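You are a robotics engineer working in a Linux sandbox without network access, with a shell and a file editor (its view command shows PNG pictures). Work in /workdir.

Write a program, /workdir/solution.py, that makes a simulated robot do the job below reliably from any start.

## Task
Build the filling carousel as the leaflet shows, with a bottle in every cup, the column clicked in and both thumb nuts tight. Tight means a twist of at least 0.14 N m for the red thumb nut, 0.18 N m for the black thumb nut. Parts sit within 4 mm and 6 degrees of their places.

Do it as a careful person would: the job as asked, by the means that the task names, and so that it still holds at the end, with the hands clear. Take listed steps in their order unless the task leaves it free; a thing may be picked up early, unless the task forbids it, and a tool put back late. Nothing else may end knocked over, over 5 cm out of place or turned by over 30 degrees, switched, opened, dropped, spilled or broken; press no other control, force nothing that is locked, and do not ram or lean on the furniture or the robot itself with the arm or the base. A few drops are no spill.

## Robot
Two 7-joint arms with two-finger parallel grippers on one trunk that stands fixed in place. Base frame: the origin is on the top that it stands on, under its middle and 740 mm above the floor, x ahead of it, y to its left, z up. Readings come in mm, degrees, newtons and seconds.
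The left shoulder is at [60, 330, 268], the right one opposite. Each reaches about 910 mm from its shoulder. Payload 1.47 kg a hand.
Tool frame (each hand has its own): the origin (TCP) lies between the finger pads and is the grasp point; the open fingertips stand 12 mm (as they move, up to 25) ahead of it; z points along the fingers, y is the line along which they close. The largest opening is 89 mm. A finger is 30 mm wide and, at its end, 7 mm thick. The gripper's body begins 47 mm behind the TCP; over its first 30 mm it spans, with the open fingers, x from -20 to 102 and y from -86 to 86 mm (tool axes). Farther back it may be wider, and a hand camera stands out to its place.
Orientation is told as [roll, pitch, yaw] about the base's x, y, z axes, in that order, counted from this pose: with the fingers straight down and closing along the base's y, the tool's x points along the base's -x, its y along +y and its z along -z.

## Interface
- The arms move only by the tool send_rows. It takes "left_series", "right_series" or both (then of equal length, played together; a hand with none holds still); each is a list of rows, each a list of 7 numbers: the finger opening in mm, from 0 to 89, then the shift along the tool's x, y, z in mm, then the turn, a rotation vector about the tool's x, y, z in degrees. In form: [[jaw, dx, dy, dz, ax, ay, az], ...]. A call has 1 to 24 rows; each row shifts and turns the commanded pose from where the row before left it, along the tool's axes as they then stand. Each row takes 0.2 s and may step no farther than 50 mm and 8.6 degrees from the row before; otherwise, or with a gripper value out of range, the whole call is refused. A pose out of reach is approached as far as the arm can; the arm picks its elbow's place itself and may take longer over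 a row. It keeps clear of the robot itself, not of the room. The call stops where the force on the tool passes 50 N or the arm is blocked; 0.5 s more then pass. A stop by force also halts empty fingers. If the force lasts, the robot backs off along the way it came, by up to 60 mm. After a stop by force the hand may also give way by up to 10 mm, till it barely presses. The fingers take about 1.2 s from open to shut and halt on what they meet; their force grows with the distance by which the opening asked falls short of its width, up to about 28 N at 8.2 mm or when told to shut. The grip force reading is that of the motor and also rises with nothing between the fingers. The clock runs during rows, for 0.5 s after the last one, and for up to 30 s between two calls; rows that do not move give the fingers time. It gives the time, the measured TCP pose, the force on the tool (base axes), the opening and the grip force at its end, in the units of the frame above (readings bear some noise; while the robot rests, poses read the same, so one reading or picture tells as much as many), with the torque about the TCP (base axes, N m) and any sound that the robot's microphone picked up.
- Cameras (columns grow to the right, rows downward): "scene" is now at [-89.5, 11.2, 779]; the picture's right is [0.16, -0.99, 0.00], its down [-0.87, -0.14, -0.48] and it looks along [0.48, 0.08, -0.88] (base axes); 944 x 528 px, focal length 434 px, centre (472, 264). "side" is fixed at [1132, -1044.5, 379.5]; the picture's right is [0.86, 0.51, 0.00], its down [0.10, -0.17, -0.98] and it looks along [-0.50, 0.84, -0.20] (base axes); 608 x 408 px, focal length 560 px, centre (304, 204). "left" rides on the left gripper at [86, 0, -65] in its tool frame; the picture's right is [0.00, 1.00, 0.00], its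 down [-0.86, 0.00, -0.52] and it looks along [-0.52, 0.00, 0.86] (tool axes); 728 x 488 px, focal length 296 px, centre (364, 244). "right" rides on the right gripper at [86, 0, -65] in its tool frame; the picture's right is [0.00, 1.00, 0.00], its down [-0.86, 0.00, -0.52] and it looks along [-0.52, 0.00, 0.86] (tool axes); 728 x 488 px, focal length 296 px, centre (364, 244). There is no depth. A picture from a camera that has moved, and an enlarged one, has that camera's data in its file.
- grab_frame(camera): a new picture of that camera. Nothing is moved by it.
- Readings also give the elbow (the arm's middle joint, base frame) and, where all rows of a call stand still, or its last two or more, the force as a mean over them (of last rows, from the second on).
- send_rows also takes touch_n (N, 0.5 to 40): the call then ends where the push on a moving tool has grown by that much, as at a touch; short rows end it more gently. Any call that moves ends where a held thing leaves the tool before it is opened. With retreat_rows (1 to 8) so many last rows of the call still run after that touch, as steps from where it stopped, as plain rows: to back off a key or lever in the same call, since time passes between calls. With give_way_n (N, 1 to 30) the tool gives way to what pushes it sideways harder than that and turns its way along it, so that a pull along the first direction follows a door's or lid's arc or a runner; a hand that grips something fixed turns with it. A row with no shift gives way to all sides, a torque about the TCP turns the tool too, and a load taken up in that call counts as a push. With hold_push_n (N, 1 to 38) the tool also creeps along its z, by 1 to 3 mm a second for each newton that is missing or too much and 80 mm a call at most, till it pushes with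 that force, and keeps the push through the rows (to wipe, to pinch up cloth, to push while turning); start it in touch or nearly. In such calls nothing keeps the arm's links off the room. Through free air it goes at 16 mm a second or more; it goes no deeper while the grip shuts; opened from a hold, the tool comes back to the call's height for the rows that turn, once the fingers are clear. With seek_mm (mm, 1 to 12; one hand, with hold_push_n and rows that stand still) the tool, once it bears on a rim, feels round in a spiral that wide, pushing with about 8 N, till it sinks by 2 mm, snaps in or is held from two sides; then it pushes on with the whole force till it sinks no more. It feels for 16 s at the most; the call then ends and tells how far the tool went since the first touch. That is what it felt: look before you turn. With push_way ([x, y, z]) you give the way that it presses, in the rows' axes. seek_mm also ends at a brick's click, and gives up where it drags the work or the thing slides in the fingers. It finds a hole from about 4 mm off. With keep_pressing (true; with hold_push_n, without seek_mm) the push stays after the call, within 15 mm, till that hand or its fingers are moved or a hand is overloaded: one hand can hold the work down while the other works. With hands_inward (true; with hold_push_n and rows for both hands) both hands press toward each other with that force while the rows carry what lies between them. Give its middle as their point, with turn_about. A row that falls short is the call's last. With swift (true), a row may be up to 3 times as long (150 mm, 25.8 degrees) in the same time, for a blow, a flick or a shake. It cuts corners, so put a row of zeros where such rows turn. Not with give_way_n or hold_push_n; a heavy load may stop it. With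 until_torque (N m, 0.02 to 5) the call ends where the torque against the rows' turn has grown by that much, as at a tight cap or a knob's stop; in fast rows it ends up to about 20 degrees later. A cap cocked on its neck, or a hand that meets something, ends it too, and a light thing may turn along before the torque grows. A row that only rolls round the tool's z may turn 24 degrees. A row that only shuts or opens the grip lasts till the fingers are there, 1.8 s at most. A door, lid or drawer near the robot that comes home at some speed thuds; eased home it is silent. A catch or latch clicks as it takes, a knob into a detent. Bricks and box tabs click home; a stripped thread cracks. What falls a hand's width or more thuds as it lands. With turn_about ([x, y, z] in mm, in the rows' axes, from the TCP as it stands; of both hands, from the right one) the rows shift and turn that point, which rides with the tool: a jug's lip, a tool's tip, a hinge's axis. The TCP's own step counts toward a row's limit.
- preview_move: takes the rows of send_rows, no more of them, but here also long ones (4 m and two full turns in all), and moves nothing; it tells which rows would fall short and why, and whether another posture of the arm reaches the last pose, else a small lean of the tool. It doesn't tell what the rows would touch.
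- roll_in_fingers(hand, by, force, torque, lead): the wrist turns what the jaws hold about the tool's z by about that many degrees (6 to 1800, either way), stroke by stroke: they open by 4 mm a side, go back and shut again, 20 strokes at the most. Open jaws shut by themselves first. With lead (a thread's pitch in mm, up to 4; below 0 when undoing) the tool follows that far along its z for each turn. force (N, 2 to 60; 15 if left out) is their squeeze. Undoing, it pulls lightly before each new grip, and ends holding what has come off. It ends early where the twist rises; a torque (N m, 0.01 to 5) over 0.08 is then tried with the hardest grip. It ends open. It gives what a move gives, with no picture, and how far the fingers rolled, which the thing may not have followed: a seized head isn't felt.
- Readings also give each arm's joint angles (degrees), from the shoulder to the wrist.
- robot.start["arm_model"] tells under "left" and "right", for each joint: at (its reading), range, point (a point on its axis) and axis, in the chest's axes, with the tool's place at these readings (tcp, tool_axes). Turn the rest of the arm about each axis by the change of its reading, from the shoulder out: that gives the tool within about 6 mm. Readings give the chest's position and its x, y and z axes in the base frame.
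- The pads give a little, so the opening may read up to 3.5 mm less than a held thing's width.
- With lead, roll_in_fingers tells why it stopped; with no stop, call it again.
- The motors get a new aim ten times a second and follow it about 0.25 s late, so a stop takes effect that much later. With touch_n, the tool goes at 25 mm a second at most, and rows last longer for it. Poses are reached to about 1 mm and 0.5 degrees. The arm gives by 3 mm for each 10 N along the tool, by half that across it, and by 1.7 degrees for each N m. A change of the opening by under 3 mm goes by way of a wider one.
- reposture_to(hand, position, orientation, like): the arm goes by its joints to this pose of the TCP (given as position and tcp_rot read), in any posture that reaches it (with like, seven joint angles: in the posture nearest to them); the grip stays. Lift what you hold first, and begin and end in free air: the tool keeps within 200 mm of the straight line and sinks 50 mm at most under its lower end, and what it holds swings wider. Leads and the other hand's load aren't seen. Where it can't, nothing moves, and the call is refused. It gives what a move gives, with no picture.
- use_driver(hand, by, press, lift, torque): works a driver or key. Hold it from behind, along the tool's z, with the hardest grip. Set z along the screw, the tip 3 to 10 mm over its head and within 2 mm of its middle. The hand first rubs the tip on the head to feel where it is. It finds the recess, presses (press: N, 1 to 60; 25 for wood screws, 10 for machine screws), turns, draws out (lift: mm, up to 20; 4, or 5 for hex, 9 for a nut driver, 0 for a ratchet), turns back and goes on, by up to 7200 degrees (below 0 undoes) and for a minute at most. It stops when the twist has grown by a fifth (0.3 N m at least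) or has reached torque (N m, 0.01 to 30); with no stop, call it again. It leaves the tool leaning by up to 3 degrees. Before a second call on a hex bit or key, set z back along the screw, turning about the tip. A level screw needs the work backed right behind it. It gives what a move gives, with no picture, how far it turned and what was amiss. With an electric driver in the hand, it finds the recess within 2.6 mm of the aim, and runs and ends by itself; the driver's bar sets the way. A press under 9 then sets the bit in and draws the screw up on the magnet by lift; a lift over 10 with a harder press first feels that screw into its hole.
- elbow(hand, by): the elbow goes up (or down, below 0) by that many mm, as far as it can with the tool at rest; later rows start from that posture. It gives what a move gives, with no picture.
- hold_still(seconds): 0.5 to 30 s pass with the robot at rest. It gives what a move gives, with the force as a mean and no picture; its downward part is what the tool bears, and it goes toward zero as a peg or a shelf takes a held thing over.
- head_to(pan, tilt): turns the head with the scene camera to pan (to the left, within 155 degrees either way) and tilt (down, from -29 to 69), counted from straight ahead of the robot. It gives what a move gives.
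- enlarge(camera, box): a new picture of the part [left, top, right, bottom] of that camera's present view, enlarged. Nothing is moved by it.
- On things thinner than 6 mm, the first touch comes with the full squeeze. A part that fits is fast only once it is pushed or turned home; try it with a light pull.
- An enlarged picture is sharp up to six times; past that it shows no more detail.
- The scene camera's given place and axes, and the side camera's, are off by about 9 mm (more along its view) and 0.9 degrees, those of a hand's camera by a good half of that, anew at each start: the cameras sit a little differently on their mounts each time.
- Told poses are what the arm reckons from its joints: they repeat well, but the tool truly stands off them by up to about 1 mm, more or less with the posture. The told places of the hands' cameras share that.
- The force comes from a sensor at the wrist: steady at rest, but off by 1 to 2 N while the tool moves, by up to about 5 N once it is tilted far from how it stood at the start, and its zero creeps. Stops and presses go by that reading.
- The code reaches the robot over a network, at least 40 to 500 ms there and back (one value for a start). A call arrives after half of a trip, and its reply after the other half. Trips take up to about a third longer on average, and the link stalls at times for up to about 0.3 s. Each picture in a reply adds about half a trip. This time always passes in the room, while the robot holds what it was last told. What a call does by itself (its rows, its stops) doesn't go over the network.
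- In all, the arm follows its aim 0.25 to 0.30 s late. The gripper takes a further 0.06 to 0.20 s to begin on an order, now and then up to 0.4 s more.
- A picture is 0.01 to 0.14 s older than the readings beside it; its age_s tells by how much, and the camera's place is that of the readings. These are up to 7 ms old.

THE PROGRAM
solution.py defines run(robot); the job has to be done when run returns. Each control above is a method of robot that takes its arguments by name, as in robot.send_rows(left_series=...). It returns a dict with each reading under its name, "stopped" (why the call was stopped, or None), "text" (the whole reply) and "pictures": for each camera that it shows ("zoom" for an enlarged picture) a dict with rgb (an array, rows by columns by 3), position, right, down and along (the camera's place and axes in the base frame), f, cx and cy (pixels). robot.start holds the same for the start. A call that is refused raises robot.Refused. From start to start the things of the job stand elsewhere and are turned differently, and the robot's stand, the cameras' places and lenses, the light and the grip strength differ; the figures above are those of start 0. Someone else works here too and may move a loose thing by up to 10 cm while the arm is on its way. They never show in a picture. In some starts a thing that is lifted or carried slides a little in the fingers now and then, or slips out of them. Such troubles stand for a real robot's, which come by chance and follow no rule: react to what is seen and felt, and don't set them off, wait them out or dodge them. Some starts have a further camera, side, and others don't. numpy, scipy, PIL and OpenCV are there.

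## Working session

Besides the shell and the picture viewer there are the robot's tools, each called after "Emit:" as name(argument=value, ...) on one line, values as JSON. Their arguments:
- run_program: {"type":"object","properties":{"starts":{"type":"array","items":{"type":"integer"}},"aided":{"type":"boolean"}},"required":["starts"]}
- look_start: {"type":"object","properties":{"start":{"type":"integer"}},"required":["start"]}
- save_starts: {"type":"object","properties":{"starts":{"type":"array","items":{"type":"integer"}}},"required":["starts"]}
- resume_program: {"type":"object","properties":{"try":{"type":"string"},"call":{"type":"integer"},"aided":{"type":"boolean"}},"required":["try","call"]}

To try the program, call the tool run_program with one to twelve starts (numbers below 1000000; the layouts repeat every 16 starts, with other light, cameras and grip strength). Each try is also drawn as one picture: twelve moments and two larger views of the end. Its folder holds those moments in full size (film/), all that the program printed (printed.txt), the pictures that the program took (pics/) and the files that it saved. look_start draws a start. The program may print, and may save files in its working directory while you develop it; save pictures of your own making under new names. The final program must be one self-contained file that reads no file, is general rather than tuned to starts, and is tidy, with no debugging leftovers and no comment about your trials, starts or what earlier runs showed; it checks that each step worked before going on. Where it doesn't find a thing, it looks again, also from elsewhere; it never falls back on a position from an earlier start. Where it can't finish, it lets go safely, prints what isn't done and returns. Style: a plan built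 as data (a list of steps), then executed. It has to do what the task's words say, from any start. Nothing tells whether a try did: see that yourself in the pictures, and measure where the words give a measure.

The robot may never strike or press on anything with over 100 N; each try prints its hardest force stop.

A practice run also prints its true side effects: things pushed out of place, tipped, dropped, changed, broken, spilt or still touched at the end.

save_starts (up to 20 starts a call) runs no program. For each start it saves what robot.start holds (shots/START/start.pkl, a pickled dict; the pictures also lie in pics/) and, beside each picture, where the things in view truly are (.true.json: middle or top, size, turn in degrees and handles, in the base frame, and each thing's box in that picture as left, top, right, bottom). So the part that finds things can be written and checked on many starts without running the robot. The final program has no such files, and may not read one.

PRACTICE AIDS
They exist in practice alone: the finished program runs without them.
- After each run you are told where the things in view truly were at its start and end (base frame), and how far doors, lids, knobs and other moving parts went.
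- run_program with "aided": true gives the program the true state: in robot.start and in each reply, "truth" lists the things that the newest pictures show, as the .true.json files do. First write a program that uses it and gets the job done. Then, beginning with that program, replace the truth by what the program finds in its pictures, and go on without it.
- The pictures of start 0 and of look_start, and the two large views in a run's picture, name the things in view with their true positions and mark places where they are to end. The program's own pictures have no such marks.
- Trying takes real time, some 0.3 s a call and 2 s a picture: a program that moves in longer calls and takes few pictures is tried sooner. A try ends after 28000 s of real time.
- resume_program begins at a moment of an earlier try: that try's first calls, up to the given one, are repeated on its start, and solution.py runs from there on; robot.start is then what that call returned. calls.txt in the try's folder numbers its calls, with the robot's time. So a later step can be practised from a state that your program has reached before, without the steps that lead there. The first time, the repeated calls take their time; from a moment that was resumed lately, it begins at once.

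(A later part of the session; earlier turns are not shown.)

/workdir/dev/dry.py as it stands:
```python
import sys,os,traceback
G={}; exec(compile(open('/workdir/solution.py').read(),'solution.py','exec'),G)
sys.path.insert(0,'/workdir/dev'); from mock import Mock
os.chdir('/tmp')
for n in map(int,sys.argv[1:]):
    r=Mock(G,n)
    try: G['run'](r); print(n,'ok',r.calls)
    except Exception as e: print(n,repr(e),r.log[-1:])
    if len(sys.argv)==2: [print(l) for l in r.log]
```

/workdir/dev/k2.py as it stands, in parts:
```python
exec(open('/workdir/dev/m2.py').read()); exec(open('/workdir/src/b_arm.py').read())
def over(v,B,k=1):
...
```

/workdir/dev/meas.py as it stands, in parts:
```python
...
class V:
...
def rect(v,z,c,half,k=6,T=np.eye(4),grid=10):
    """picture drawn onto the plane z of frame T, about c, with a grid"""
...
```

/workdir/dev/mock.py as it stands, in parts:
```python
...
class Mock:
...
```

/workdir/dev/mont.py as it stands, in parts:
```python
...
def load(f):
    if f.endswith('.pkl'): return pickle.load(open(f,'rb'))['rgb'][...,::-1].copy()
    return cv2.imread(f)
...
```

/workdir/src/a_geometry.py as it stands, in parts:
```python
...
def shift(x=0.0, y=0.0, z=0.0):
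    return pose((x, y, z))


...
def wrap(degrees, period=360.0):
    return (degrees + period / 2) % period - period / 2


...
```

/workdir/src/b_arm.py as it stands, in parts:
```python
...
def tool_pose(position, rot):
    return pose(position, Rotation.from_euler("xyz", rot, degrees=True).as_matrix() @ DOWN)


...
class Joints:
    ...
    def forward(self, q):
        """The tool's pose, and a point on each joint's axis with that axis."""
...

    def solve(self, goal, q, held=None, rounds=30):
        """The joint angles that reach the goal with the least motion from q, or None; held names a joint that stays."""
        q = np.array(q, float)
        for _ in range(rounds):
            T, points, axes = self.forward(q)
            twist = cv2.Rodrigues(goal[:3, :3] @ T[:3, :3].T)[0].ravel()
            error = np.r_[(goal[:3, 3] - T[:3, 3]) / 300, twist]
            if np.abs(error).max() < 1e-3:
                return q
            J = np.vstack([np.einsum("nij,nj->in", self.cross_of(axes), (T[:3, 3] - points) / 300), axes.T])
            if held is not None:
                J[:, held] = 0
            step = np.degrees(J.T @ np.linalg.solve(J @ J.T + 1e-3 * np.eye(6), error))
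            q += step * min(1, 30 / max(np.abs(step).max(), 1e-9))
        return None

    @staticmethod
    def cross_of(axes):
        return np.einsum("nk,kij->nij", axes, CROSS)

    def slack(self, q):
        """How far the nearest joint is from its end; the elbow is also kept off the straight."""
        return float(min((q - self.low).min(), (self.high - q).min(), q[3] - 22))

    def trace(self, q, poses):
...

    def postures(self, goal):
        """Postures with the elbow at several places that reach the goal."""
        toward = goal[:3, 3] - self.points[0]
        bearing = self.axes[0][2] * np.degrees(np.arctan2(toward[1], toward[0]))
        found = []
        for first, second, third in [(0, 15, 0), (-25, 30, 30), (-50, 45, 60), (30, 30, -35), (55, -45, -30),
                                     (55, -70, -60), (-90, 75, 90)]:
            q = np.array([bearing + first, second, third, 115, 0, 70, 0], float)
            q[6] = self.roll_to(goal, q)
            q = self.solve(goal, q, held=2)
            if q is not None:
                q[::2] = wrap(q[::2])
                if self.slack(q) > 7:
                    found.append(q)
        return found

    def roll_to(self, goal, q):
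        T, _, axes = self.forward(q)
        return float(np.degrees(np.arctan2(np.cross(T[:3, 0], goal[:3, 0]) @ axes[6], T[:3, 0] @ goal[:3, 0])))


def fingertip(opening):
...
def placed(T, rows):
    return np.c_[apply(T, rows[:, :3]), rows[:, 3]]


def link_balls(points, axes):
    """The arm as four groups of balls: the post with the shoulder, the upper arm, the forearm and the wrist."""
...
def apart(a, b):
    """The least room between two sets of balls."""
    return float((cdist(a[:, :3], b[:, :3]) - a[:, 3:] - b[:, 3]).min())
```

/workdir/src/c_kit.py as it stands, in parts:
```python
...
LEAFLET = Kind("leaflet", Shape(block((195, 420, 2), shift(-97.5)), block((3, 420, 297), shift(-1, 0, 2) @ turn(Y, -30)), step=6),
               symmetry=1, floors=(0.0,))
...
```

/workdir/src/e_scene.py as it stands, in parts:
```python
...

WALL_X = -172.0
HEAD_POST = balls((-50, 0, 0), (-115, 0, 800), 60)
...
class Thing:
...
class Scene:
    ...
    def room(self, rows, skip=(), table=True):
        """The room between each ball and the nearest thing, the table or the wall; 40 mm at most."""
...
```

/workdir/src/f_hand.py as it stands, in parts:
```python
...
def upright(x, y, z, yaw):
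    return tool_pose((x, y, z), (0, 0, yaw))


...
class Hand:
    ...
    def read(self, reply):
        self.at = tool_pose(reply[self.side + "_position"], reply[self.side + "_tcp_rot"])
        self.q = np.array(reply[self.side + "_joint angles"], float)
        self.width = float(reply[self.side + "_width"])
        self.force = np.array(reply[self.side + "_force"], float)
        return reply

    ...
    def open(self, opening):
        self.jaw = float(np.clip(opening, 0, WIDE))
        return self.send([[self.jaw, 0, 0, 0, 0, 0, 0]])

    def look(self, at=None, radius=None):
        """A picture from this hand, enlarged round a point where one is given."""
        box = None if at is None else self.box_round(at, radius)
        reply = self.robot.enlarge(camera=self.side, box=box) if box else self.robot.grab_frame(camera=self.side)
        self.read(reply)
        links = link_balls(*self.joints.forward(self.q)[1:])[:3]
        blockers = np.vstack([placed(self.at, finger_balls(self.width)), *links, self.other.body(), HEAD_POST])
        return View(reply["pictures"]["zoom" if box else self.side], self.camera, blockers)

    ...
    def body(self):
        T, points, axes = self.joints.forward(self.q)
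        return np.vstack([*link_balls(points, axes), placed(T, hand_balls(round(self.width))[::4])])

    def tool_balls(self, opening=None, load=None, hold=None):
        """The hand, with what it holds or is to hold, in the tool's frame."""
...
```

```bash
cd /workdir && cat > dev/dbg1.py <<'E'
exec(open('/workdir/dev/lib.py').read())
sys.path.insert(0,'/workdir/dev'); from mock import Mock
np.set_printoptions(precision=0,suppress=True,linewidth=150)
n=int(sys.argv[1]); robot=Mock(globals(),n)
scene=Scene(); L,R=Hand(robot,'left',scene),Hand(robot,'right',scene); L.other,R.other=R,L
scene.things.append(Thing(LEAFLET,shift(262,45)))
def parts(h,q):
    tool=h.tool_balls()
    fixed = np.vstack([h.other.body(), HEAD_POST])
    T, points, axes = h.joints.forward(q)
    post, upper, fore, wrist = link_balls(points, axes); hand=placed(T,tool)
    m=np.vstack([upper,fore,wrist])
    return np.array([apart(np.vstack([upper, fore, wrist, hand]), fixed) - 15,apart(np.vstack([fore, wrist, hand]), post), apart(np.vstack([wrist, hand]), upper),apart(hand, fore),scene.room(m).min()-6,(m[:,0]-m[:,3]).min(),scene.room(hand).min()])
for h,goal in [(L,upright(330,450,300,270)),(L,upright(430,50,100,180)),(L,upright(199,501,60,180)),(L,upright(217,322,60,180)),(L,upright(135,228,60,180)),(L,upright(600,-5,30,180))]:
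    print(goal[:3,3])
    for third in range(-90,91,15):
      for second in (-45,45):
        toward = goal[:3, 3] - h.joints.points[0]
        q=np.array([np.degrees(np.arctan2(toward[1],toward[0]))+third*np.sign(-second)*-1*1,second,third,115,0,70,0.]); q[6]=h.joints.roll_to(goal,q)
        q=h.joints.solve(goal,q,held=2)
        if q is not None: print(q,parts(h,q)); break
E
OMP_NUM_THREADS=1 python3 dev/dbg1.py 0
```

```text
[330. 450. 300.]
[ 18. -44. -30. 136. -20.  84.  88.] [ 166.  176.  226.   69.   -1. -167.   40.]
[ -4. -38. -15. 137.  -9.  80.  76.] [ 148.  176.  219.   71.   -5. -155.   40.]
[-24. -36.   0. 137.  -0.  79.  66.] [ 116.  176.  199.   71.  -25. -137.   40.]
[-44. -38.  15. 137.   9.  80.  56.] [  76.  171.  177.   71.  -24. -110.   40.]
[-66. -44.  30. 136.  20.  84.  44.] [ 51. 147. 153.  69. -12. -67.  40.]
[430.  50. 100.]
[112.  63. -90. 123.  67.  76.  -7.] [-34. 247. 241.  72.  34. -86.  40.]
[108.  33. -75. 126.  41.  53.   8.] [ 48. 240. 242.  79.  34. -69.  40.]
[ 96.  19. -60. 127.  23.  45.  20.] [111. 237. 243.  80.  34. -57.  40.]
[ 81.  13. -45. 128.  14.  43.  27.] [142. 235. 244.  80.  34. -53.  40.]
[ 67.  11. -30. 128.   8.  43.  31.] [161. 235. 245.  80.  34. -48.  40.]
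[ 52.  10. -15. 128.   4.  42.  34.] [170. 234. 245.  80.  34. -40.  40.]
[ 37.  10.   0. 128.   0.  42.  37.] [167. 234. 245.  80.  34. -27.  40.]
[ 22.  10.  15. 128.  -4.  42.  40.] [167. 232. 245.  80.  25. -12.  40.]
[  8.  11.  30. 128.  -8.  43.  43.] [169. 221. 241.  80.   8.   5.  40.]
[ -7.  13.  45. 128. -14.  43.  47.] [177. 211. 225.  80.  -9.  22.  40.]
[ -82. -120.   60.  122.  104.  129.  -11.] [-11. 221. 222.  36. -58. -26.  40.]
[-34.  33.  75. 126. -41.  53.  66.] [201. 204. 207.  79. -28.  52.  40.]
[199. 501.  60.]
[  21. -171.  -90.  174. -124.  169.  -14.] [164.  35.  96. -26. -89. -54.  40.]
[  7. -78. -75. 171. -73.  80.  -2.] [ 155.   58.  122.   70. -112. -278.   40.]
[ -7. -50. -60. 174. -56.  54. -14.] [ 139.   48.  114.   79.  -66. -232.   40.]
[  93. -183.  -45.  177. -204.  174.  -66.] [204.  18.  96. -29. -90. -54.  40.]
[-30. -36. -30. 177. -28.  39. -33.] [ 124.   40.   84.   80.  -28. -156.   40.]
[-41. -34. -15. 178. -14.  36. -42.] [ 109.   36.   71.   79.  -27. -127.   40.]
[-51. -33.   0. 178.   0.  35. -51.] [ 97.  35.  60.  79. -19. -99.  40.]
[-61. -34.  15. 178.  14.  36. -60.] [ 88.  33.  50.  79. -11. -71.  40.]
[-71. -36.  30. 177.  28.  39. -69.] [ 80.  23.  40.  80.  -4. -43.  40.]
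[-83. -40.  45. 176.  42.  44. -78.] [ 76.  11.  25.  80.   5. -16.  40.]
[  24. -218.   60.  230.  -53.  138.  -75.] [165. -16.  81.  28. -63. -13.  40.]
[  45. -260.   75.  231.  -92.  108.  -83.] [138.  12.  92.  54. -43. -34.  40.]
[-159.  171.   90.  174. -124.  169.  -14.] [223. -13.  -7. -26. -89. -55.  40.]
[217. 322.  60.]
[  48. -138.  -90.  182.  -87.  138.   52.] [ 176.    1.   71.   28.  -38. -111.   -6.]
[  42. -103.  -75.  184.  -74.  102.   46.] [ 172.   -5.   62.   58.  -23. -189.   -6.]
[ 32. -81. -60. 186. -61.  79.  37.] [ 168.  -12.   48.   71.  -55. -221.   -6.]
[ 22. -72. -45. 187. -47.  66.  28.] [ 167.  -16.   35.   76.  -64. -230.   -6.]
[ 14. -67. -30. 189. -32.  60.  20.] [ 164.  -20.   22.   78.  -69. -235.   -6.]
[  8. -66. -15. 190. -16.  56.  11.] [ 157.  -25.   12.   78.  -73. -239.   -6.]
[  3. -65.   0. 190.   0.  55.   3.] [ 148.  -26.    4.   78.  -76. -242.   -6.]
[ -2. -66.  15. 190.  16.  56.  -5.] [ 140.  -25.   -2.   78.  -78. -244.   -6.]
[ -9. -67.  30. 189.  32.  60. -14.] [ 118.  -29.   -6.   78.  -78. -244.   -6.]
[-16. -72.  45. 187.  47.  66. -22.] [  66.  -38.  -13.   76.  -75. -241.   -6.]
[-26. -81.  60. 186.  61.  79. -31.] [   9.  -49.  -24.   71.  -71. -237.   -6.]
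[ -36. -103.   75.  184.   74.  102.  -40.] [ -36.  -54.  -36.   58.  -46. -212.   -6.]
[ -42. -138.   90.  182.   87.  138.  -46.] [  10.  -53.  -40.   28.  -56. -126.   -6.]
[135. 228.  60.]
[ 125.  138.  -90.  182.  -93. -138.  121.] [-11.  -0.  -2. -85. -52. -95. -45.]
[  -2. -164.  -75.  209.  -27.  143.   50.] [ 156.  -95.  -56.   22.  -81. -129.  -45.]
[   3. -171.  -60.  209.  -14.  145.   51.] [156. -99. -54.  20. -84. -99. -45.]
[  16. -171.  -45.  209.  -11.  144.   52.] [ 156. -100.  -48.   21.  -82.  -96.  -45.]
[  28. -173.  -30.  209.   -6.  145.   53.] [ 156. -101.  -40.   21.  -82.  -86.  -45.]
[  55. -101.  -15.  197.  -15.   85.   59.] [ 156.  -60.  -16.   68.  -50. -188.  -45.]
[  54. -102.    0.  197.   -0.   85.   54.] [ 156.  -61.  -19.   68.  -50. -203.  -45.]
[  53. -101.   15.  197.   15.   85.   49.] [ 156.  -60.  -22.   68.  -50. -215.  -45.]
[  51. -101.   30.  196.   29.   87.   43.] [ 156.  -60.  -24.   67.  -60. -226.  -45.]
[  47. -102.   45.  195.   44.   91.   37.] [ 156.  -65.  -26.   65.  -73. -239.  -45.]
[  42. -106.   60.  193.   58.   99.   30.] [ 153.  -70.  -29.   60.  -82. -248.  -45.]
[  35. -116.   75.  192.   70.  112.   23.] [ 144.  -86.  -35.   50.  -87. -253.  -45.]
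[-103.  132.   90.  190.  -81.  132.   90.] [156. -94. -38.  34. -50. -39. -45.]
[600.  -5.  30.]
[ 77.  89. -90.  79.  89.  90.  -2.] [ 78. 282. 240.  65. -48. -52.  18.]
[ 75.  76. -75.  79.  73.  78.  -1.] [ 90. 282. 241.  71. -16. -52.  18.]
[ 70.  65. -60.  80.  58.  68.   3.] [115. 282. 241.  75.   2. -50.  18.]
[ 63.  56. -45.  82.  43.  60.   9.] [126. 282. 242.  77.  17. -47.  18.]
[ 54.  50. -30.  83.  28.  54.  16.] [137. 281. 243.  79.  27. -41.  18.]
[ 43.  47. -15.  84.  14.  51.  24.] [150. 281. 244.  79.  30. -32.  18.]
[32. 46.  0. 84.  0. 50. 32.] [163. 281. 245.  79.  19. -22.  18.]
[ 21.  47.  15.  84. -14.  51.  40.] [167. 281. 244.  79.   8. -10.  18.]
[ 10.  50.  30.  83. -28.  54.  47.] [169. 281. 243.  79.  -3.   2.  18.]
[  1.  56.  45.  82. -43.  60.  54.] [172. 278. 242.  78. -14.  13.  18.]
[ -7.  65.  60.  80. -58.  68.  60.] [177. 277. 241.  75. -23.  22.  18.]
[-105. -101.   75.   79.  104.  102.   -1.] [ 81. 276. 241.  58. -52.  38.  18.]
[-103.  -89.   90.   79.   89.   90.   -2.] [ 78. 275. 240.  65. -48.  35.  18.]
```

```bash
cd /workdir && cat > dev/m5.py <<'E'
exec(open('/workdir/dev/meas.py').read())
ims=[]
for n in (0,1,3,5,10,11,12,15):
    s=pickle.load(open(f'/workdir/shots/{n}/start.pkl','rb')); v=V(s['pictures']['scene'])
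    ims.append(rect(v,0,(-50,0),(190,420),k=1,grid=50))
cv2.imwrite('/workdir/v/a.png',cv2.resize(np.vstack([np.hstack(ims[:4]),np.hstack(ims[4:])]),None,fx=0.8,fy=0.8,interpolation=cv2.INTER_AREA))
E
python3 dev/m5.py; grep -h -i -B1 -A3 "wall\|blocked" runs/00[2-7]_start0/printed.txt | cut -c1-260 | head -30
```

```text
right -> [ 564.7 -277.   172.2] [   0.   -23.9 -180. ] got [563.4, -335.2, 175.9] [0.1, -23.6, 180.0] [-7.4, 29.3, 9.1, 84.6, -3.9, 90.1, 2.3] F [-0.4, -0.8, -0.1] w 88.8 pics []
stopped stopped in row 7 (right hand): the arm was blocked (forearm on something outside); the commanded pose is now the measured one
right -> [ 294.3 -327.   183.6] [   0.     5.1 -180. ] got [308.3, -383.5, 185.8] [0.0, 4.6, -179.6] [-13.2, -48.3, 0.3, 163.5, 1.4, 60.3, -14.1] F [-0.2, 0.1, 0.0] w 88.8 pics []
stopped stopped in row 6 (right hand): the arm was blocked (upper arm on something outside); the commanded pose is now the measured one
right -> [ 224.3 -247.   189.6] [   0.     5.1 -180. ] got [270.8, -267.1, 177.4] [-0.1, -2.8, 179.1] [0.7, -50.7, 14.0, 163.5, 12.1, 69.6, 5.7] F [0.0, -0.2, 0.3] w 88.8 pics []
```

View /workdir/v/a.png

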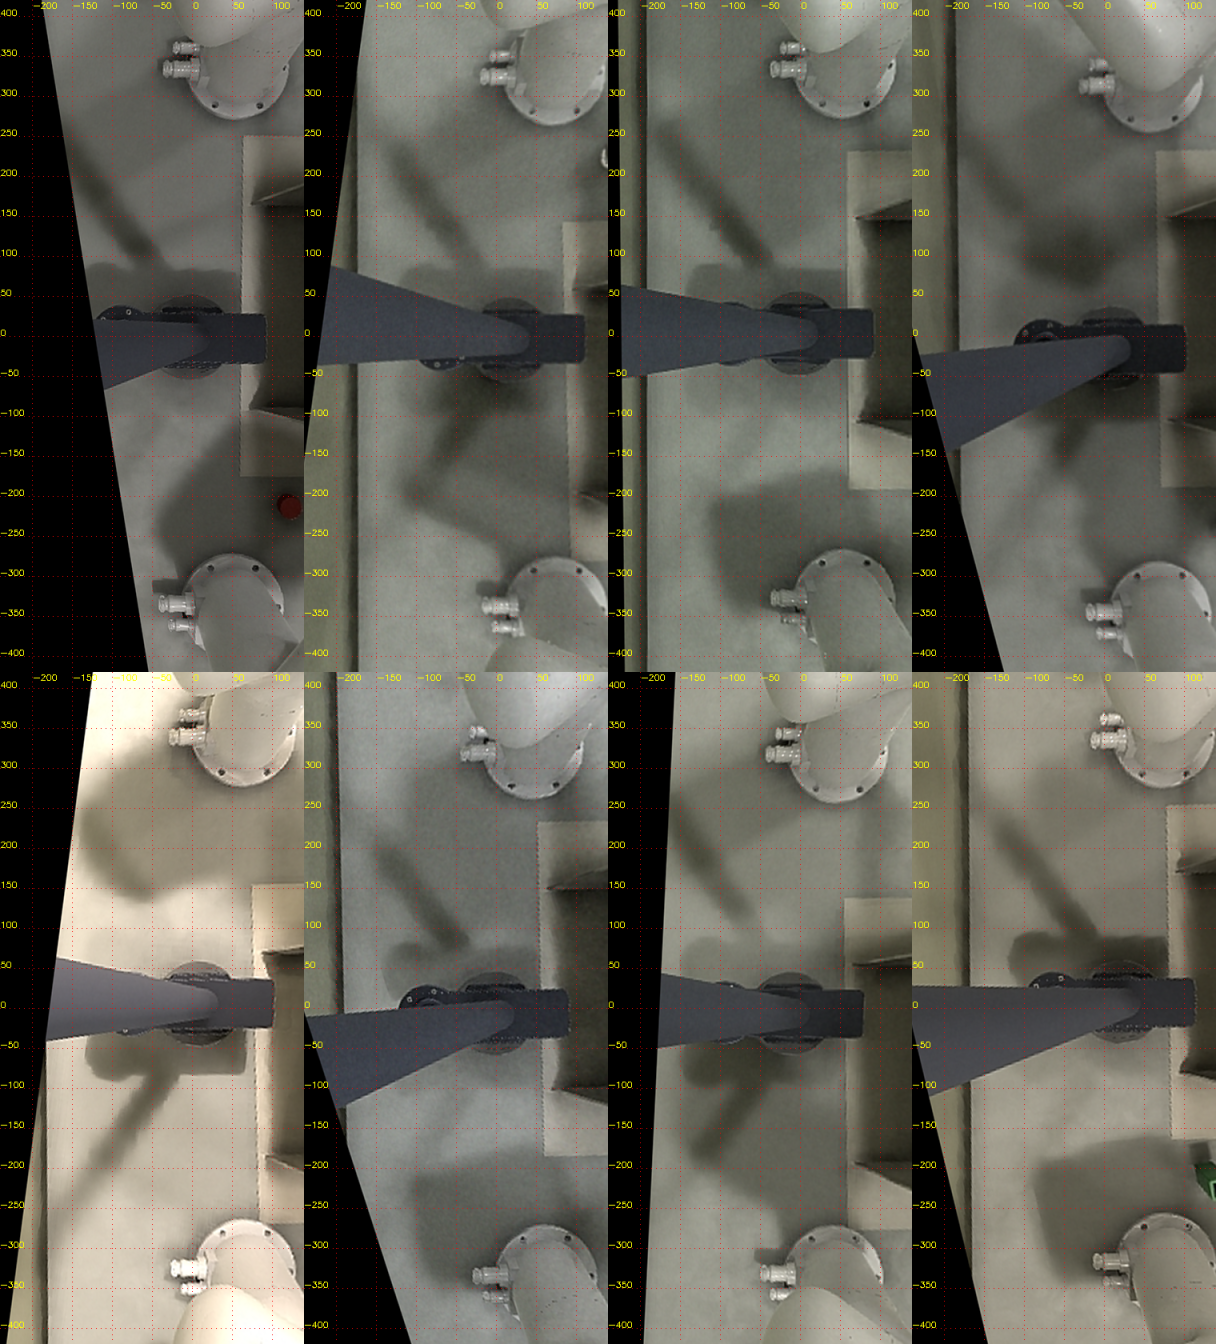

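```bash
cd /workdir && python3 - <<'E'
p='src/b_arm.py'; s=open(p).read()
a=s.index("    def solve(self"); b=s.index("    @staticmethod")
s=s[:a]+'''    def rates(self, T, points, axes):
        return np.vstack([np.einsum("nij,nj->in", self.cross_of(axes), (T[:3, 3] - points) / 300), axes.T])

    def solve(self, goal, q, rounds=30):
        """The joint angles that reach the goal with the least motion from q, or None."""
        q = np.array(q, float)
        for _ in range(rounds):
            T, points, axes = self.forward(q)
            twist = cv2.Rodrigues(goal[:3, :3] @ T[:3, :3].T)[0].ravel()
            error = np.r_[(goal[:3, 3] - T[:3, 3]) / 300, twist]
            if np.abs(error).max() < 1e-3:
                return q
            J = self.rates(T, points, axes)
            step = np.degrees(J.T @ np.linalg.solve(J @ J.T + 1e-3 * np.eye(6), error))
            q += step * min(1, 30 / max(np.abs(step).max(), 1e-9))
        return None

'''+s[b:]
a=s.index("    def postures(self"); b=s.index("    def roll_to")
s=s[:a]+'''    def postures(self, goal):
        """Postures that reach the goal, with the elbow swung step by step to either side."""
        toward = goal[:3, 3] - 220 * goal[:3, 2] - self.points[1]
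        seed = np.array([self.axes[0][2] * np.degrees(np.arctan2(toward[1], toward[0])), 0, 0, 115, 0, 70, 0])
        seed[6] = self.roll_to(goal, seed)
        middle = self.solve(goal, seed)
        if middle is None:
            return []
        found = [middle]
        for sense in (-1, 1):
            q, way = middle, sense * np.array([-1, 0, 1, 0, 0, 0, 0])
            for _ in range(8):
                idle = np.linalg.svd(self.rates(*self.forward(q)))[2][-1]
                way = idle * np.sign(idle @ way)
                q = self.solve(goal, q + 20 * way, rounds=6)
                if q is None:
                    break
                found.append(q)
        return [q for q in (wrap(q) * (1, 1, 1, 0, 1, 1, 1) + q * (0, 0, 0, 1, 0, 0, 0) for q in found) if self.slack(q) > 7]

'''+s[b:]
open(p,'w').write(s)
E
cat >> dev/dbg1.py <<'E'
E
python3 - <<'E'
s=open('/workdir/dev/dbg1.py').read()
s=s[:s.index("for h,goal in")]+'''
for q in ([-13.2,-48.3,0.3,163.5,1.4,60.3,-14.1],[0.7,-50.7,14,163.5,12.1,69.6,5.7]): print(parts(R,np.array(q)))
for h,goal in [(L,upright(330,450,300,270)),(L,upright(430,50,100,180)),(L,tool_pose((217,322,60),(0,-45,180)))]:
    t=time.time(); Q=h.joints.postures(goal); print(goal[:3,3],goal[:3,2]*100,time.time()-t)
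    for q in sorted(Q,key=lambda q:q[2]): print(q,parts(h,q))
'''
open('/workdir/dev/dbg1.py','w').write(s)
E
OMP_NUM_THREADS=1 python3 dev/dbg1.py 0
```

```text
[ 121.  106.  133.   78.  -19. -185.   40.]
[ 147.   91.   97.   75.  -32. -198.   40.]
[330. 450. 300.] [   0.    0. -100.] 0.0035734176635742188
[ 65. -76. -45. 132. -47. 111. 121.] [ 189.  175.  187.   52.   34. -102.   40.]
[ 54. -66. -44. 133. -41. 102. 113.] [ 180.  175.  200.   58.   31. -135.   40.]
[ 75. -85. -42. 130. -51. 121. 129.] [199. 175. 173.  44.  34. -79.  40.]
[ 43. -57. -42. 134. -34.  94. 104.] [ 172.  175.  211.   63.   10. -156.   40.]
[ 31. -50. -37. 135. -27.  88.  96.] [ 168.  175.  220.   67.   -0. -166.   40.]
[ 18. -44. -30. 136. -20.  84.  88.] [ 166.  175.  226.   69.   -1. -167.   40.]
[  4. -39. -21. 137. -13.  81.  80.] [ 154.  176.  225.   70.    4. -161.   40.]
[-10. -37. -11. 137.  -6.  80.  73.] [ 145.  176.  213.   71.  -12. -150.   40.]
[-24. -36.  -0. 137.  -0.  79.  66.] [ 116.  176.  199.   71.  -25. -137.   40.]
[-38. -37.  10. 137.   6.  80.  59.] [  87.  175.  184.   71.  -28. -119.   40.]
[-52. -39.  21. 137.  13.  81.  52.] [ 67. 163. 169.  70. -18. -97.  40.]
[-66. -44.  29. 136.  20.  84.  44.] [ 52. 148. 154.  69. -12. -69.  40.]
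[-78. -49.  37. 135.  27.  88.  36.] [ 42. 135. 141.  67.  -4. -34.  40.]
[-91. -57.  42. 134.  34.  94.  28.] [ 53. 126. 132.  63.  -3.   7.  40.]
[-123.  -85.   42.  130.   51.  121.    3.] [164. 115. 120.  44. -37.  71.  40.]
[-102.  -66.   44.  133.   41.  102.   20.] [ 83. 119. 125.  58.  -0.  30.  40.]
[-113.  -76.   45.  132.   47.  111.   11.] [124. 116. 122.  52. -21.  53.  40.]
[430.  50. 100.] [   0.    0. -100.] 0.0031785964965820312
[112.  52. -85. 123.  59.  67.  -3.] [-14. 245. 241.  76.  34. -82.  40.]
[110.  41. -80. 125.  49.  58.   3.] [ 20. 242. 242.  78.  34. -75.  40.]
[107.  30. -73. 126.  38.  51.  10.] [ 58. 240. 242.  79.  34. -67.  40.]
[100.  22. -65. 127.  28.  47.  17.] [ 96. 237. 243.  79.  34. -60.  40.]
[ 90.  16. -54. 128.  19.  44.  23.] [126. 236. 244.  80.  34. -54.  40.]
[ 78.  13. -41. 128.  12.  43.  28.] [148. 235. 244.  80.  34. -52.  40.]
[ 64.  11. -28. 128.   7.  43.  32.] [164. 235. 245.  80.  34. -47.  40.]
[ 51.  10. -14. 128.   3.  42.  35.] [169. 234. 245.  80.  34. -39.  40.]
[ 37.  10.  -0. 128.   0.  42.  37.] [167. 234. 245.  80.  34. -27.  40.]
[ 23.  10.  14. 128.  -3.  42.  40.] [167. 233. 245.  80.  27. -13.  40.]
[ 10.  11.  28. 128.  -7.  43.  43.] [169. 223. 243.  80.  11.   2.  40.]
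[ -3.  13.  41. 128. -12.  43.  46.] [175. 214. 229.  80.  -5.  18.  40.]
[-16.  16.  54. 128. -19.  44.  51.] [183. 207. 217.  80. -18.  32.  40.]
[-26.  22.  65. 127. -28.  47.  57.] [192. 203. 210.  79. -26.  43.  40.]
[-32.  30.  73. 126. -38.  51.  64.] [199. 204. 207.  79. -28.  50.  40.]
[-36.  41.  80. 125. -49.  58.  72.] [204. 206. 207.  78. -28.  54.  40.]
[-38.  52.  85. 123. -59.  67.  78.] [205. 210. 208.  76. -28.  56.  40.]
[217. 322.  60.] [-71.   0. -71.] 0.003290414810180664
[ 91.  26. -86. 152.  22.  77. -21.] [125.  90. 190.  72.  34. -55.   8.]
[ 89.  13. -86. 152.  13.  73. -11.] [171.  90. 190.  74.  34. -54.   8.]
[ 85.   6. -82. 153.   6.  72.  -4.] [201.  90. 191.  74.  34. -54.   8.]
[ 72.   2. -71. 153.   3.  71.  -1.] [194.  90. 192.  74.  34. -51.   8.]
[ 58.   1. -57. 153.   2.  71.  -0.] [183.  90. 192.  74.  34. -44.   8.]
[ 44.   1. -42. 153.   2.  71.   0.] [173.  90. 192.  74.  34. -33.   8.]
[ 30.   1. -28. 153.   1.  71.   0.] [168.  90. 183.  74.  34. -20.   8.]
[ 16.   1. -14. 153.   1.  71.   1.] [167.  90. 170.  74.  18.  -4.   8.]
[  2.   1.  -0. 153.   1.  71.   1.] [172.  90. 156.  74.   1.   8.   8.]
[-13.   1.  14. 153.   1.  71.   1.] [181.  90. 141.  74. -15.   8.   8.]
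[-27.   1.  28. 153.   1.  71.   1.] [194.  90. 126.  74. -26.   7.   8.]
[-41.   1.  42. 153.   1.  71.   1.] [209.  90. 113.  74. -26.   8.   8.]
[-55.   1.  56. 153.   0.  71.   2.] [225.  90. 102.  74. -15.   8.   8.]
[-69.   2.  70. 153.  -1.  71.   2.] [235.  88.  94.  74.   1.   8.   8.]
[-82.   6.  82. 153.  -4.  72.   6.] [243.  84.  90.  74.  15.   8.   8.]
[-86.  13.  86. 153. -10.  72.  12.] [257.  84.  90.  74.  20.   8.   8.]
[-88.  26.  86. 152. -20.  76.  22.] [263.  84.  90.  72.  23.   8.   8.]
```

```bash
cd /workdir && sed -i 's/WALL_X = -172.0/WALL_X = -176.0/' src/e_scene.py && cat src/*.py dev/t_survey.py > solution.py && OMP_NUM_THREADS=1 python3 dev/dry.py $(seq 0 15) 2>&1 | grep -v "leaflet\|cpu" ; OMP_NUM_THREADS=1 python3 dev/dry.py 5
```

```text
0 ok 29
1 ok 29
2 ok 29
3 ok 29
4 ok 29
5 ok 29
6 ok 29
7 ok 33
8 ok 30
9 ok 28
10 ok 27
11 ok 29
12 ok 28
13 ok 29
14 ok 29
15 ok 28
leaflet [262.16819501  24.57619173   0.59307896]
cpu 0.5165128299999999 29
5 ok 29
('rows', 'left', 1, [43.0, -60.0, -18.0, 146.0, -16.0, 93.0, -147.0])
('rows', 'right', 1, [-60.0, -33.0, 47.0, 124.0, 24.0, 80.0, 158.0])
('rows', 'right', 24, [-29.0, -23.0, 12.0, 127.0, 5.0, 76.0, -11.0])
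('rows', 'right', 13, [-16.0, -22.0, -6.0, 127.0, -2.0, 75.0, -110.0])
('rep', 'left', [440.0, 330.0, 300.0], [79.0, -47.0, -56.0, 122.0, -37.0, 89.0, -146.0])
('rows', 'left', 11, [57.0, -35.0, -38.0, 129.0, -21.0, 81.0, -61.0])
('rep', 'left', [520.0, 380.0, 300.0], [37.0, -4.0, -42.0, 109.0, -3.0, 75.0, -4.0])
('rep', 'left', [409.0, 382.0, 322.0], [44.0, -33.0, -41.0, 123.0, -19.0, 85.0, 11.0])
('rep', 'left', [330.0, 400.0, 300.0], [52.0, -61.0, -40.0, 136.0, -34.0, 96.0, 25.0])
('rep', 'left', [330.0, 450.0, 300.0], [54.0, -66.0, -44.0, 133.0, -41.0, 102.0, 113.0])
('rep', 'left', [421.0, 245.0, 336.0], [54.0, -29.0, -29.0, 123.0, -19.0, 80.0, 121.0])
('rep', 'left', [440.0, 0.0, 190.0], [55.0, 9.0, -14.0, 113.0, 3.0, 58.0, 129.0])
('rows', 'left', 14, [51.0, 6.0, -10.0, 108.0, 1.0, 66.0, 40.0])
('rows', 'left', 14, [47.0, 8.0, -6.0, 113.0, 1.0, 58.0, -50.0])
('rows', 'left', 14, [43.0, 6.0, -2.0, 108.0, 0.0, 66.0, -139.0])
('rep', 'left', [400.0, 470.0, 300.0], [21.0, -27.0, -35.0, 126.0, -16.0, 78.0, -98.0])
('rows', 'right', 24, [-40.0, -24.0, 26.0, 126.0, 11.0, 76.0, 64.0])
('rows', 'right', 13, [-58.0, -30.0, 46.0, 124.0, 22.0, 79.0, 160.0])
('rows', 'right', 24, [-20.0, -26.0, 20.0, 128.0, 9.0, 76.0, 5.0])
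('rows', 'right', 13, [0.0, -27.0, 7.0, 130.0, 3.0, 76.0, -85.0])
('rep', 'right', [520.0, -380.0, 300.0], [-6.0, -3.0, -0.0, 109.0, 0.0, 75.0, -6.0])
('rep', 'right', [330.0, -400.0, 300.0], [-29.0, -41.0, 10.0, 139.0, 7.0, 81.0, -22.0])
('rows', 'right', 13, [-55.0, -40.0, 22.0, 137.0, 14.0, 81.0, 51.0])
('rep', 'right', [458.0, -280.0, 273.0], [-14.0, -16.0, 18.0, 125.0, 6.0, 70.0, 92.0])
('rep', 'right', [440.0, 0.0, 190.0], [27.0, 9.0, 14.0, 113.0, -2.0, 58.0, 133.0])
('rows', 'right', 14, [23.0, 6.0, 19.0, 108.0, -2.0, 66.0, 43.0])
('rows', 'right', 14, [19.0, 9.0, 23.0, 113.0, -4.0, 59.0, -46.0])
('rows', 'right', 14, [15.0, 7.0, 28.0, 108.0, -3.0, 66.0, -136.0])
('rep', 'right', [400.0, -470.0, 300.0], [-22.0, -22.0, 0.0, 126.0, -0.0, 75.0, -112.0])
```

Emit:
run_program(starts=[0,1,2,10])

```text
start 0: the program crashed; ended at 7 s after 6 calls; force stops 0; side effects: none; picture: runs/009_start0/film.png
truly, at the start (base frame, mm): carousel base middle [433.0, 65.0, 30.0], turned 91.0 degrees; thrust ring middle [370.0, -327.0, 16.0], turned 90.0 degrees; turntable middle [500.0, -277.0, 27.0], turned 90.0 degrees; index pin middle [600.0, -5.0, 22.0], turned -101.0 degrees; ruled bottle middle [217.0, 322.0, 40.0], turned 30.0 degrees; ruled bottle middle [566.0, 155.0, 40.0], turned -87.0 degrees; ruled bottle middle [391.0, 226.0, 44.0], turned -135.0 degrees; ruled bottle middle [448.0, 476.0, 40.0], turned 46.0 degrees; ruled bottle middle [547.0, 498.0, 40.0], turned 58.0 degrees; ruled bottle middle [199.0, 501.0, 40.0], turned 78.0 degrees; spacer tube middle [478.0, -157.0, 39.0], turned 4.0 degrees; funnel arm middle [552.0, 359.0, 27.0], turned -4.0 degrees; collar funnel middle [567.0, 273.0, 33.0], turned -107.0 degrees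; strainer middle [450.0, 359.0, 13.0], turned -109.0 degrees; dust lid middle [352.0, 488.0, 13.0], turned 67.0 degrees; square column middle [300.0, -247.0, 22.0], turned -70.0 degrees
truly, at the end (base frame, mm): carousel base middle [433.0, 65.0, 30.0], turned 91.0 degrees; thrust ring middle [370.0, -327.0, 16.0], turned 90.0 degrees; turntable middle [500.0, -277.0, 27.0], turned 90.0 degrees; index pin middle [600.0, -5.0, 22.0], turned -101.0 degrees; ruled bottle middle [217.0, 322.0, 40.0], turned 30.0 degrees; ruled bottle middle [566.0, 155.0, 40.0], turned -87.0 degrees; ruled bottle middle [391.0, 226.0, 44.0], turned -135.0 degrees; ruled bottle middle [448.0, 476.0, 40.0], turned 46.0 degrees; ruled bottle middle [547.0, 498.0, 40.0], turned 58.0 degrees; spacer tube middle [478.0, -157.0, 39.0], turned 4.0 degrees; funnel arm middle [552.0, 359.0, 27.0], turned -4.0 degrees; collar funnel middle [567.0, 273.0, 33.0], turned -107.0 degrees; strainer middle [450.0, 359.0, 13.0], turned -109.0 degrees; dust lid middle [352.0, 488.0, 13.0], turned 67.0 degrees; square column middle [300.0, -247.0, 22.0], turned -70.0 degrees; red thumb nut middle [129.0, -207.0, 8.0], turned 127.0 degrees
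leaflet [256.42916063  33.59741583  -1.62430456]
cpu 0.047523329999999975 0
Traceback (most recent call last):
  File "solution.py", line 1057, in run
    h.travel(upright(x,y*s,300,yaw*s)); grab(h,'survey'); grab(h,'zoom',[150,0,578,287])
                                        ~~~~^^^^^^^^^^^^
  File "solution.py", line 1048, in grab
    p=r['pictures']['zoom' if box else h.side]; h.read(r)
                                                ~~~~~~^^^
  File "solution.py", line 825, in read
    self.at = tool_pose(reply[self.side + "_position"], reply[self.side + "_tcp_rot"])
                        ~~~~~^^^^^^^^^^^^^^^^^^^^^^^^^
KeyError: 'left_position'

start 1: the program crashed; ended at 8 s after 6 calls; force stops 0; side effects: none; picture: runs/009_start1/film.png
truly, at the start (base frame, mm): carousel base middle [386.0, -39.0, 30.0], turned 94.0 degrees; thrust ring middle [389.0, -453.0, 16.0], turned 93.0 degrees; turntable middle [530.0, -422.0, 27.0], turned -75.0 degrees; index pin middle [562.0, -119.0, 22.0], turned -40.0 degrees; ruled bottle middle [390.0, 169.0, 44.0], turned -79.0 degrees; ruled bottle middle [294.0, 252.0, 44.0], turned 4.0 degrees; ruled bottle middle [488.0, 422.0, 40.0], turned 10.0 degrees; ruled bottle middle [606.0, 190.0, 40.0], turned 98.0 degrees; ruled bottle middle [328.0, 125.0, 44.0], turned 16.0 degrees; ruled bottle middle [135.0, 228.0, 40.0], turned -13.0 degrees; spacer tube middle [572.0, -60.0, 35.0], turned -96.0 degrees; funnel arm middle [540.0, 206.0, 27.0], turned 90.0 degrees; collar funnel middle [548.0, 294.0, 33.0], turned -82.0 degrees; strainer middle [374.0, 370.0, 9.0], turned -67.0 degrees; dust lid middle [469.0, 280.0, 17.0], turned -20.0 degrees; square column middle [314.0, -377.0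, 22.0], turned -7.0 degrees
truly, at the end (base frame, mm): carousel base middle [386.0, -39.0, 30.0], turned 94.0 degrees; thrust ring middle [389.0, -453.0, 16.0], turned 93.0 degrees; turntable middle [530.0, -422.0, 27.0], turned -75.0 degrees; index pin middle [562.0, -119.0, 22.0], turned -40.0 degrees; ruled bottle middle [390.0, 169.0, 44.0], turned -79.0 degrees; ruled bottle middle [294.0, 252.0, 44.0], turned 4.0 degrees; ruled bottle middle [488.0, 422.0, 40.0], turned 10.0 degrees; ruled bottle middle [606.0, 190.0, 40.0], turned 98.0 degrees; ruled bottle middle [328.0, 125.0, 44.0], turned 16.0 degrees; ruled bottle middle [135.0, 228.0, 40.0], turned -13.0 degrees; spacer tube middle [572.0, -60.0, 35.0], turned -96.0 degrees; funnel arm middle [540.0, 206.0, 27.0], turned 90.0 degrees; collar funnel middle [548.0, 294.0, 33.0], turned -82.0 degrees; strainer middle [374.0, 370.0, 9.0], turned -67.0 degrees; dust lid middle [469.0, 280.0, 17.0], turned -20.0 degrees; square column middle [314.0, -377.0, 22.0], turned -7.0 degrees
leaflet [282.53403776 -63.32978753   0.4906572 ]
cpu 0.05017783999999992 0
Traceback (most recent call last):
  File "solution.py", line 1057, in run
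    h.travel(upright(x,y*s,300,yaw*s)); grab(h,'survey'); grab(h,'zoom',[150,0,578,287])
                                        ~~~~^^^^^^^^^^^^
  File "solution.py", line 1048, in grab
    p=r['pictures']['zoom' if box else h.side]; h.read(r)
                                                ~~~~~~^^^
  File "solution.py", line 825, in read
    self.at = tool_pose(reply[self.side + "_position"], reply[self.side + "_tcp_rot"])
                        ~~~~~^^^^^^^^^^^^^^^^^^^^^^^^^
KeyError: 'left_position'

start 2: the program crashed; ended at 7 s after 6 calls; force stops 0; side effects: none; picture: runs/009_start2/film.png
truly, at the start (base frame, mm): carousel base middle [416.0, 29.0, 30.0], turned 97.0 degrees; thrust ring middle [376.0, -328.0, 16.0], turned 90.0 degrees; turntable middle [552.0, -321.0, 27.0], turned -81.0 degrees; index pin middle [594.0, -101.0, 22.0], turned -169.0 degrees; ruled bottle middle [362.0, 223.0, 44.0], turned -11.0 degrees; ruled bottle middle [602.0, 171.0, 40.0], turned 119.0 degrees; ruled bottle middle [339.0, 379.0, 44.0], turned 154.0 degrees; ruled bottle middle [393.0, 462.0, 40.0], turned -136.0 degrees; ruled bottle middle [203.0, 481.0, 40.0], turned -172.0 degrees; ruled bottle middle [218.0, 304.0, 40.0], turned -95.0 degrees; spacer tube middle [587.0, -45.0, 35.0], turned -169.0 degrees; funnel arm middle [556.0, 79.0, 15.0], turned -92.0 degrees; collar funnel middle [440.0, 188.0, 21.0], turned 144.0 degrees; strainer middle [557.0, 380.0, 14.0], turned -11.0 degrees; dust lid middle [482.0, 404.0, 17.0], turned 30.0 degrees; square column middle [307.0, -248.0, 22.0], turned 118.0 degrees
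truly, at the end (base frame, mm): carousel base middle [416.0, 29.0, 30.0], turned 97.0 degrees; thrust ring middle [376.0, -328.0, 16.0], turned 90.0 degrees; turntable middle [552.0, -321.0, 27.0], turned -81.0 degrees; index pin middle [594.0, -101.0, 22.0], turned -169.0 degrees; ruled bottle middle [362.0, 223.0, 44.0], turned -11.0 degrees; ruled bottle middle [602.0, 171.0, 40.0], turned 119.0 degrees; ruled bottle middle [339.0, 379.0, 44.0], turned 154.0 degrees; ruled bottle middle [393.0, 462.0, 40.0], turned -136.0 degrees; ruled bottle middle [203.0, 481.0, 40.0], turned -172.0 degrees; ruled bottle middle [218.0, 304.0, 40.0], turned -95.0 degrees; spacer tube middle [587.0, -45.0, 35.0], turned -169.0 degrees; funnel arm middle [556.0, 79.0, 15.0], turned -92.0 degrees; collar funnel middle [440.0, 188.0, 21.0], turned 144.0 degrees; strainer middle [557.0, 380.0, 14.0], turned -11.0 degrees; dust lid middle [482.0, 404.0, 17.0], turned 30.0 degrees; square column middle [307.0, -248.0, 22.0], turned 118.0 degrees
leaflet [253.22873773  60.21939736   0.59230044]
cpu 0.05071900000000007 0
Traceback (most recent call last):
  File "solution.py", line 1057, in run
    h.travel(upright(x,y*s,300,yaw*s)); grab(h,'survey'); grab(h,'zoom',[150,0,578,287])
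                                        ~~~~^^^^^^^^^^^^
  File "solution.py", line 1048, in grab
    p=r['pictures']['zoom' if box else h.side]; h.read(r)
                                                ~~~~~~^^^
  File "solution.py", line 825, in read
    self.at = tool_pose(reply[self.side + "_position"], reply[self.side + "_tcp_rot"])
                        ~~~~~^^^^^^^^^^^^^^^^^^^^^^^^^
KeyError: 'left_position'

start 10: the program crashed; ended at 6 s after 5 calls; force stops 0; side effects: none; picture: runs/009_start10/film.png
truly, at the start (base frame, mm): carousel base middle [451.0, -63.0, 30.0], turned -88.0 degrees; thrust ring middle [383.0, -439.0, 16.0], turned 85.0 degrees; turntable middle [531.0, -499.0, 26.0], turned 26.0 degrees; index pin middle [594.0, -152.0, 22.0], turned -140.0 degrees; ruled bottle middle [409.0, 132.0, 44.0], turned 43.0 degrees; ruled bottle middle [285.0, 308.0, 44.0], turned 70.0 degrees; ruled bottle middle [364.0, 387.0, 40.0], turned -26.0 degrees; ruled bottle middle [474.0, 189.0, 44.0], turned -74.0 degrees; ruled bottle middle [333.0, 136.0, 44.0], turned -106.0 degrees; ruled bottle middle [449.0, 415.0, 40.0], turned 122.0 degrees; spacer tube middle [303.0, -56.0, 35.0], turned -101.0 degrees; funnel arm middle [585.0, 219.0, 27.0], turned 136.0 degrees; collar funnel middle [357.0, 288.0, 33.0], turned 112.0 degrees; strainer middle [542.0, 311.0, 13.0], turned 35.0 degrees; dust lid middle [455.0, 305.0, 17.0], turned 90.0 degrees; square column middle [320.0, -353.0, 22.0], turned 71.0 degrees
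truly, at the end (base frame, mm): carousel base middle [451.0, -63.0, 30.0], turned -88.0 degrees; thrust ring middle [383.0, -439.0, 16.0], turned 85.0 degrees; turntable middle [531.0, -499.0, 26.0], turned 26.0 degrees; index pin middle [594.0, -152.0, 22.0], turned -140.0 degrees; ruled bottle middle [409.0, 132.0, 44.0], turned 43.0 degrees; ruled bottle middle [285.0, 308.0, 44.0], turned 70.0 degrees; ruled bottle middle [364.0, 387.0, 40.0], turned -26.0 degrees; ruled bottle middle [474.0, 189.0, 44.0], turned -74.0 degrees; ruled bottle middle [333.0, 136.0, 44.0], turned -106.0 degrees; ruled bottle middle [449.0, 415.0, 40.0], turned 122.0 degrees; spacer tube middle [303.0, -56.0, 35.0], turned -101.0 degrees; funnel arm middle [585.0, 219.0, 27.0], turned 136.0 degrees; collar funnel middle [357.0, 288.0, 33.0], turned 112.0 degrees; strainer middle [542.0, 311.0, 13.0], turned 35.0 degrees; dust lid middle [455.0, 305.0, 17.0], turned 90.0 degrees; square column middle [320.0, -353.0, 22.0], turned 71.0 degrees
leaflet [273.91012331 -52.7831492    0.85079272]
cpu 0.0482127 0
Traceback (most recent call last):
  File "solution.py", line 1057, in run
    h.travel(upright(x,y*s,300,yaw*s)); grab(h,'survey'); grab(h,'zoom',[150,0,578,287])
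                                        ~~~~^^^^^^^^^^^^
  File "solution.py", line 1048, in grab
    p=r['pictures']['zoom' if box else h.side]; h.read(r)
                                                ~~~~~~^^^
  File "solution.py", line 825, in read
    self.at = tool_pose(reply[self.side + "_position"], reply[self.side + "_tcp_rot"])
                        ~~~~~^^^^^^^^^^^^^^^^^^^^^^^^^
KeyError: 'left_position'
```

```bash
cd /workdir && sed -i 's/; h.read(r)$//' dev/t_survey.py && python3 - <<'E'
p='src/f_hand.py'; s=open(p).read()
s=s.replace("        self.read(reply)\n        links","        links")
open(p,'w').write(s)
E
cat src/*.py dev/t_survey.py > solution.py
```

```text
(no output)
```

Emit:
run_program(starts=[0,1])

```text
start 0: the program ran to its end; ended at 77 s after 61 calls; force stops 0; side effects: none; picture: runs/010_start0/film.png
truly, at the start (base frame, mm): carousel base middle [433.0, 65.0, 30.0], turned 91.0 degrees; thrust ring middle [370.0, -327.0, 16.0], turned 90.0 degrees; turntable middle [500.0, -277.0, 27.0], turned 90.0 degrees; index pin middle [600.0, -5.0, 22.0], turned -101.0 degrees; ruled bottle middle [217.0, 322.0, 40.0], turned 30.0 degrees; ruled bottle middle [566.0, 155.0, 40.0], turned -87.0 degrees; ruled bottle middle [391.0, 226.0, 44.0], turned -135.0 degrees; ruled bottle middle [448.0, 476.0, 40.0], turned 46.0 degrees; ruled bottle middle [547.0, 498.0, 40.0], turned 58.0 degrees; ruled bottle middle [199.0, 501.0, 40.0], turned 78.0 degrees; spacer tube middle [478.0, -157.0, 39.0], turned 4.0 degrees; funnel arm middle [552.0, 359.0, 27.0], turned -4.0 degrees; collar funnel middle [567.0, 273.0, 33.0], turned -107.0 degrees; strainer middle [450.0, 359.0, 13.0], turned -109.0 degrees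; dust lid middle [352.0, 488.0, 13.0], turned 67.0 degrees; square column middle [300.0, -247.0, 22.0], turned -70.0 degrees
truly, at the end (base frame, mm): carousel base middle [433.0, 65.0, 30.0], turned 91.0 degrees; thrust ring middle [370.0, -327.0, 16.0], turned 90.0 degrees; turntable middle [500.0, -277.0, 27.0], turned 90.0 degrees; index pin middle [600.0, -5.0, 22.0], turned -101.0 degrees; ruled bottle middle [217.0, 322.0, 40.0], turned 30.0 degrees; ruled bottle middle [566.0, 155.0, 40.0], turned -87.0 degrees; ruled bottle middle [391.0, 226.0, 44.0], turned -135.0 degrees; ruled bottle middle [448.0, 476.0, 40.0], turned 46.0 degrees; ruled bottle middle [547.0, 498.0, 40.0], turned 58.0 degrees; ruled bottle middle [199.0, 501.0, 40.0], turned 78.0 degrees; spacer tube middle [478.0, -157.0, 39.0], turned 4.0 degrees; funnel arm middle [552.0, 359.0, 27.0], turned -4.0 degrees; collar funnel middle [567.0, 273.0, 33.0], turned -107.0 degrees; strainer middle [450.0, 359.0, 13.0], turned -109.0 degrees; dust lid middle [352.0, 488.0, 13.0], turned 67.0 degrees; square column middle [300.0, -247.0, 22.0], turned -70.0 degrees
leaflet [256.42916063  33.59741583  -1.62430456]
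cpu 0.8668517399999999 31

start 1: the program ran to its end; ended at 83 s after 59 calls; force stops 0; side effects: none; picture: runs/010_start1/film.png
truly, at the start (base frame, mm): carousel base middle [386.0, -39.0, 30.0], turned 94.0 degrees; thrust ring middle [389.0, -453.0, 16.0], turned 93.0 degrees; turntable middle [530.0, -422.0, 27.0], turned -75.0 degrees; index pin middle [562.0, -119.0, 22.0], turned -40.0 degrees; ruled bottle middle [390.0, 169.0, 44.0], turned -79.0 degrees; ruled bottle middle [294.0, 252.0, 44.0], turned 4.0 degrees; ruled bottle middle [488.0, 422.0, 40.0], turned 10.0 degrees; ruled bottle middle [606.0, 190.0, 40.0], turned 98.0 degrees; ruled bottle middle [328.0, 125.0, 44.0], turned 16.0 degrees; ruled bottle middle [135.0, 228.0, 40.0], turned -13.0 degrees; spacer tube middle [572.0, -60.0, 35.0], turned -96.0 degrees; funnel arm middle [540.0, 206.0, 27.0], turned 90.0 degrees; collar funnel middle [548.0, 294.0, 33.0], turned -82.0 degrees; strainer middle [374.0, 370.0, 9.0], turned -67.0 degrees; dust lid middle [469.0, 280.0, 17.0], turned -20.0 degrees; square column middle [314.0, -377.0, 22.0], turned -7.0 degrees
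truly, at the end (base frame, mm): carousel base middle [386.0, -39.0, 30.0], turned 94.0 degrees; thrust ring middle [389.0, -453.0, 16.0], turned 93.0 degrees; turntable middle [530.0, -422.0, 27.0], turned -75.0 degrees; index pin middle [562.0, -119.0, 22.0], turned -40.0 degrees; ruled bottle middle [390.0, 169.0, 44.0], turned -79.0 degrees; ruled bottle middle [294.0, 252.0, 44.0], turned 4.0 degrees; ruled bottle middle [488.0, 422.0, 40.0], turned 10.0 degrees; ruled bottle middle [606.0, 190.0, 40.0], turned 98.0 degrees; ruled bottle middle [328.0, 125.0, 44.0], turned 16.0 degrees; ruled bottle middle [135.0, 228.0, 40.0], turned -13.0 degrees; spacer tube middle [572.0, -60.0, 35.0], turned -96.0 degrees; funnel arm middle [540.0, 206.0, 27.0], turned 90.0 degrees; collar funnel middle [548.0, 294.0, 33.0], turned -82.0 degrees; strainer middle [374.0, 370.0, 9.0], turned -67.0 degrees; dust lid middle [469.0, 280.0, 17.0], turned -20.0 degrees; square column middle [314.0, -377.0, 22.0], turned -7.0 degrees
leaflet [282.53403776 -63.32978753   0.4906572 ]
cpu 0.94403872 29
```

```bash
ls /workdir/runs; ls -la /workdir/runs/*_start0/survey.pkl
```

```text
002_start0
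003_start0
004_start0
005_start0
006_start0
007_start0
008_start0
009_start0
009_start1
009_start10
009_start2
010_start0
010_start1
-rw-r--r-- 1 agent agent      301 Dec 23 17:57 /workdir/runs/009_start0/survey.pkl
-rw-r--r-- 1 agent agent 33848464 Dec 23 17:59 /workdir/runs/010_start0/survey.pkl
```

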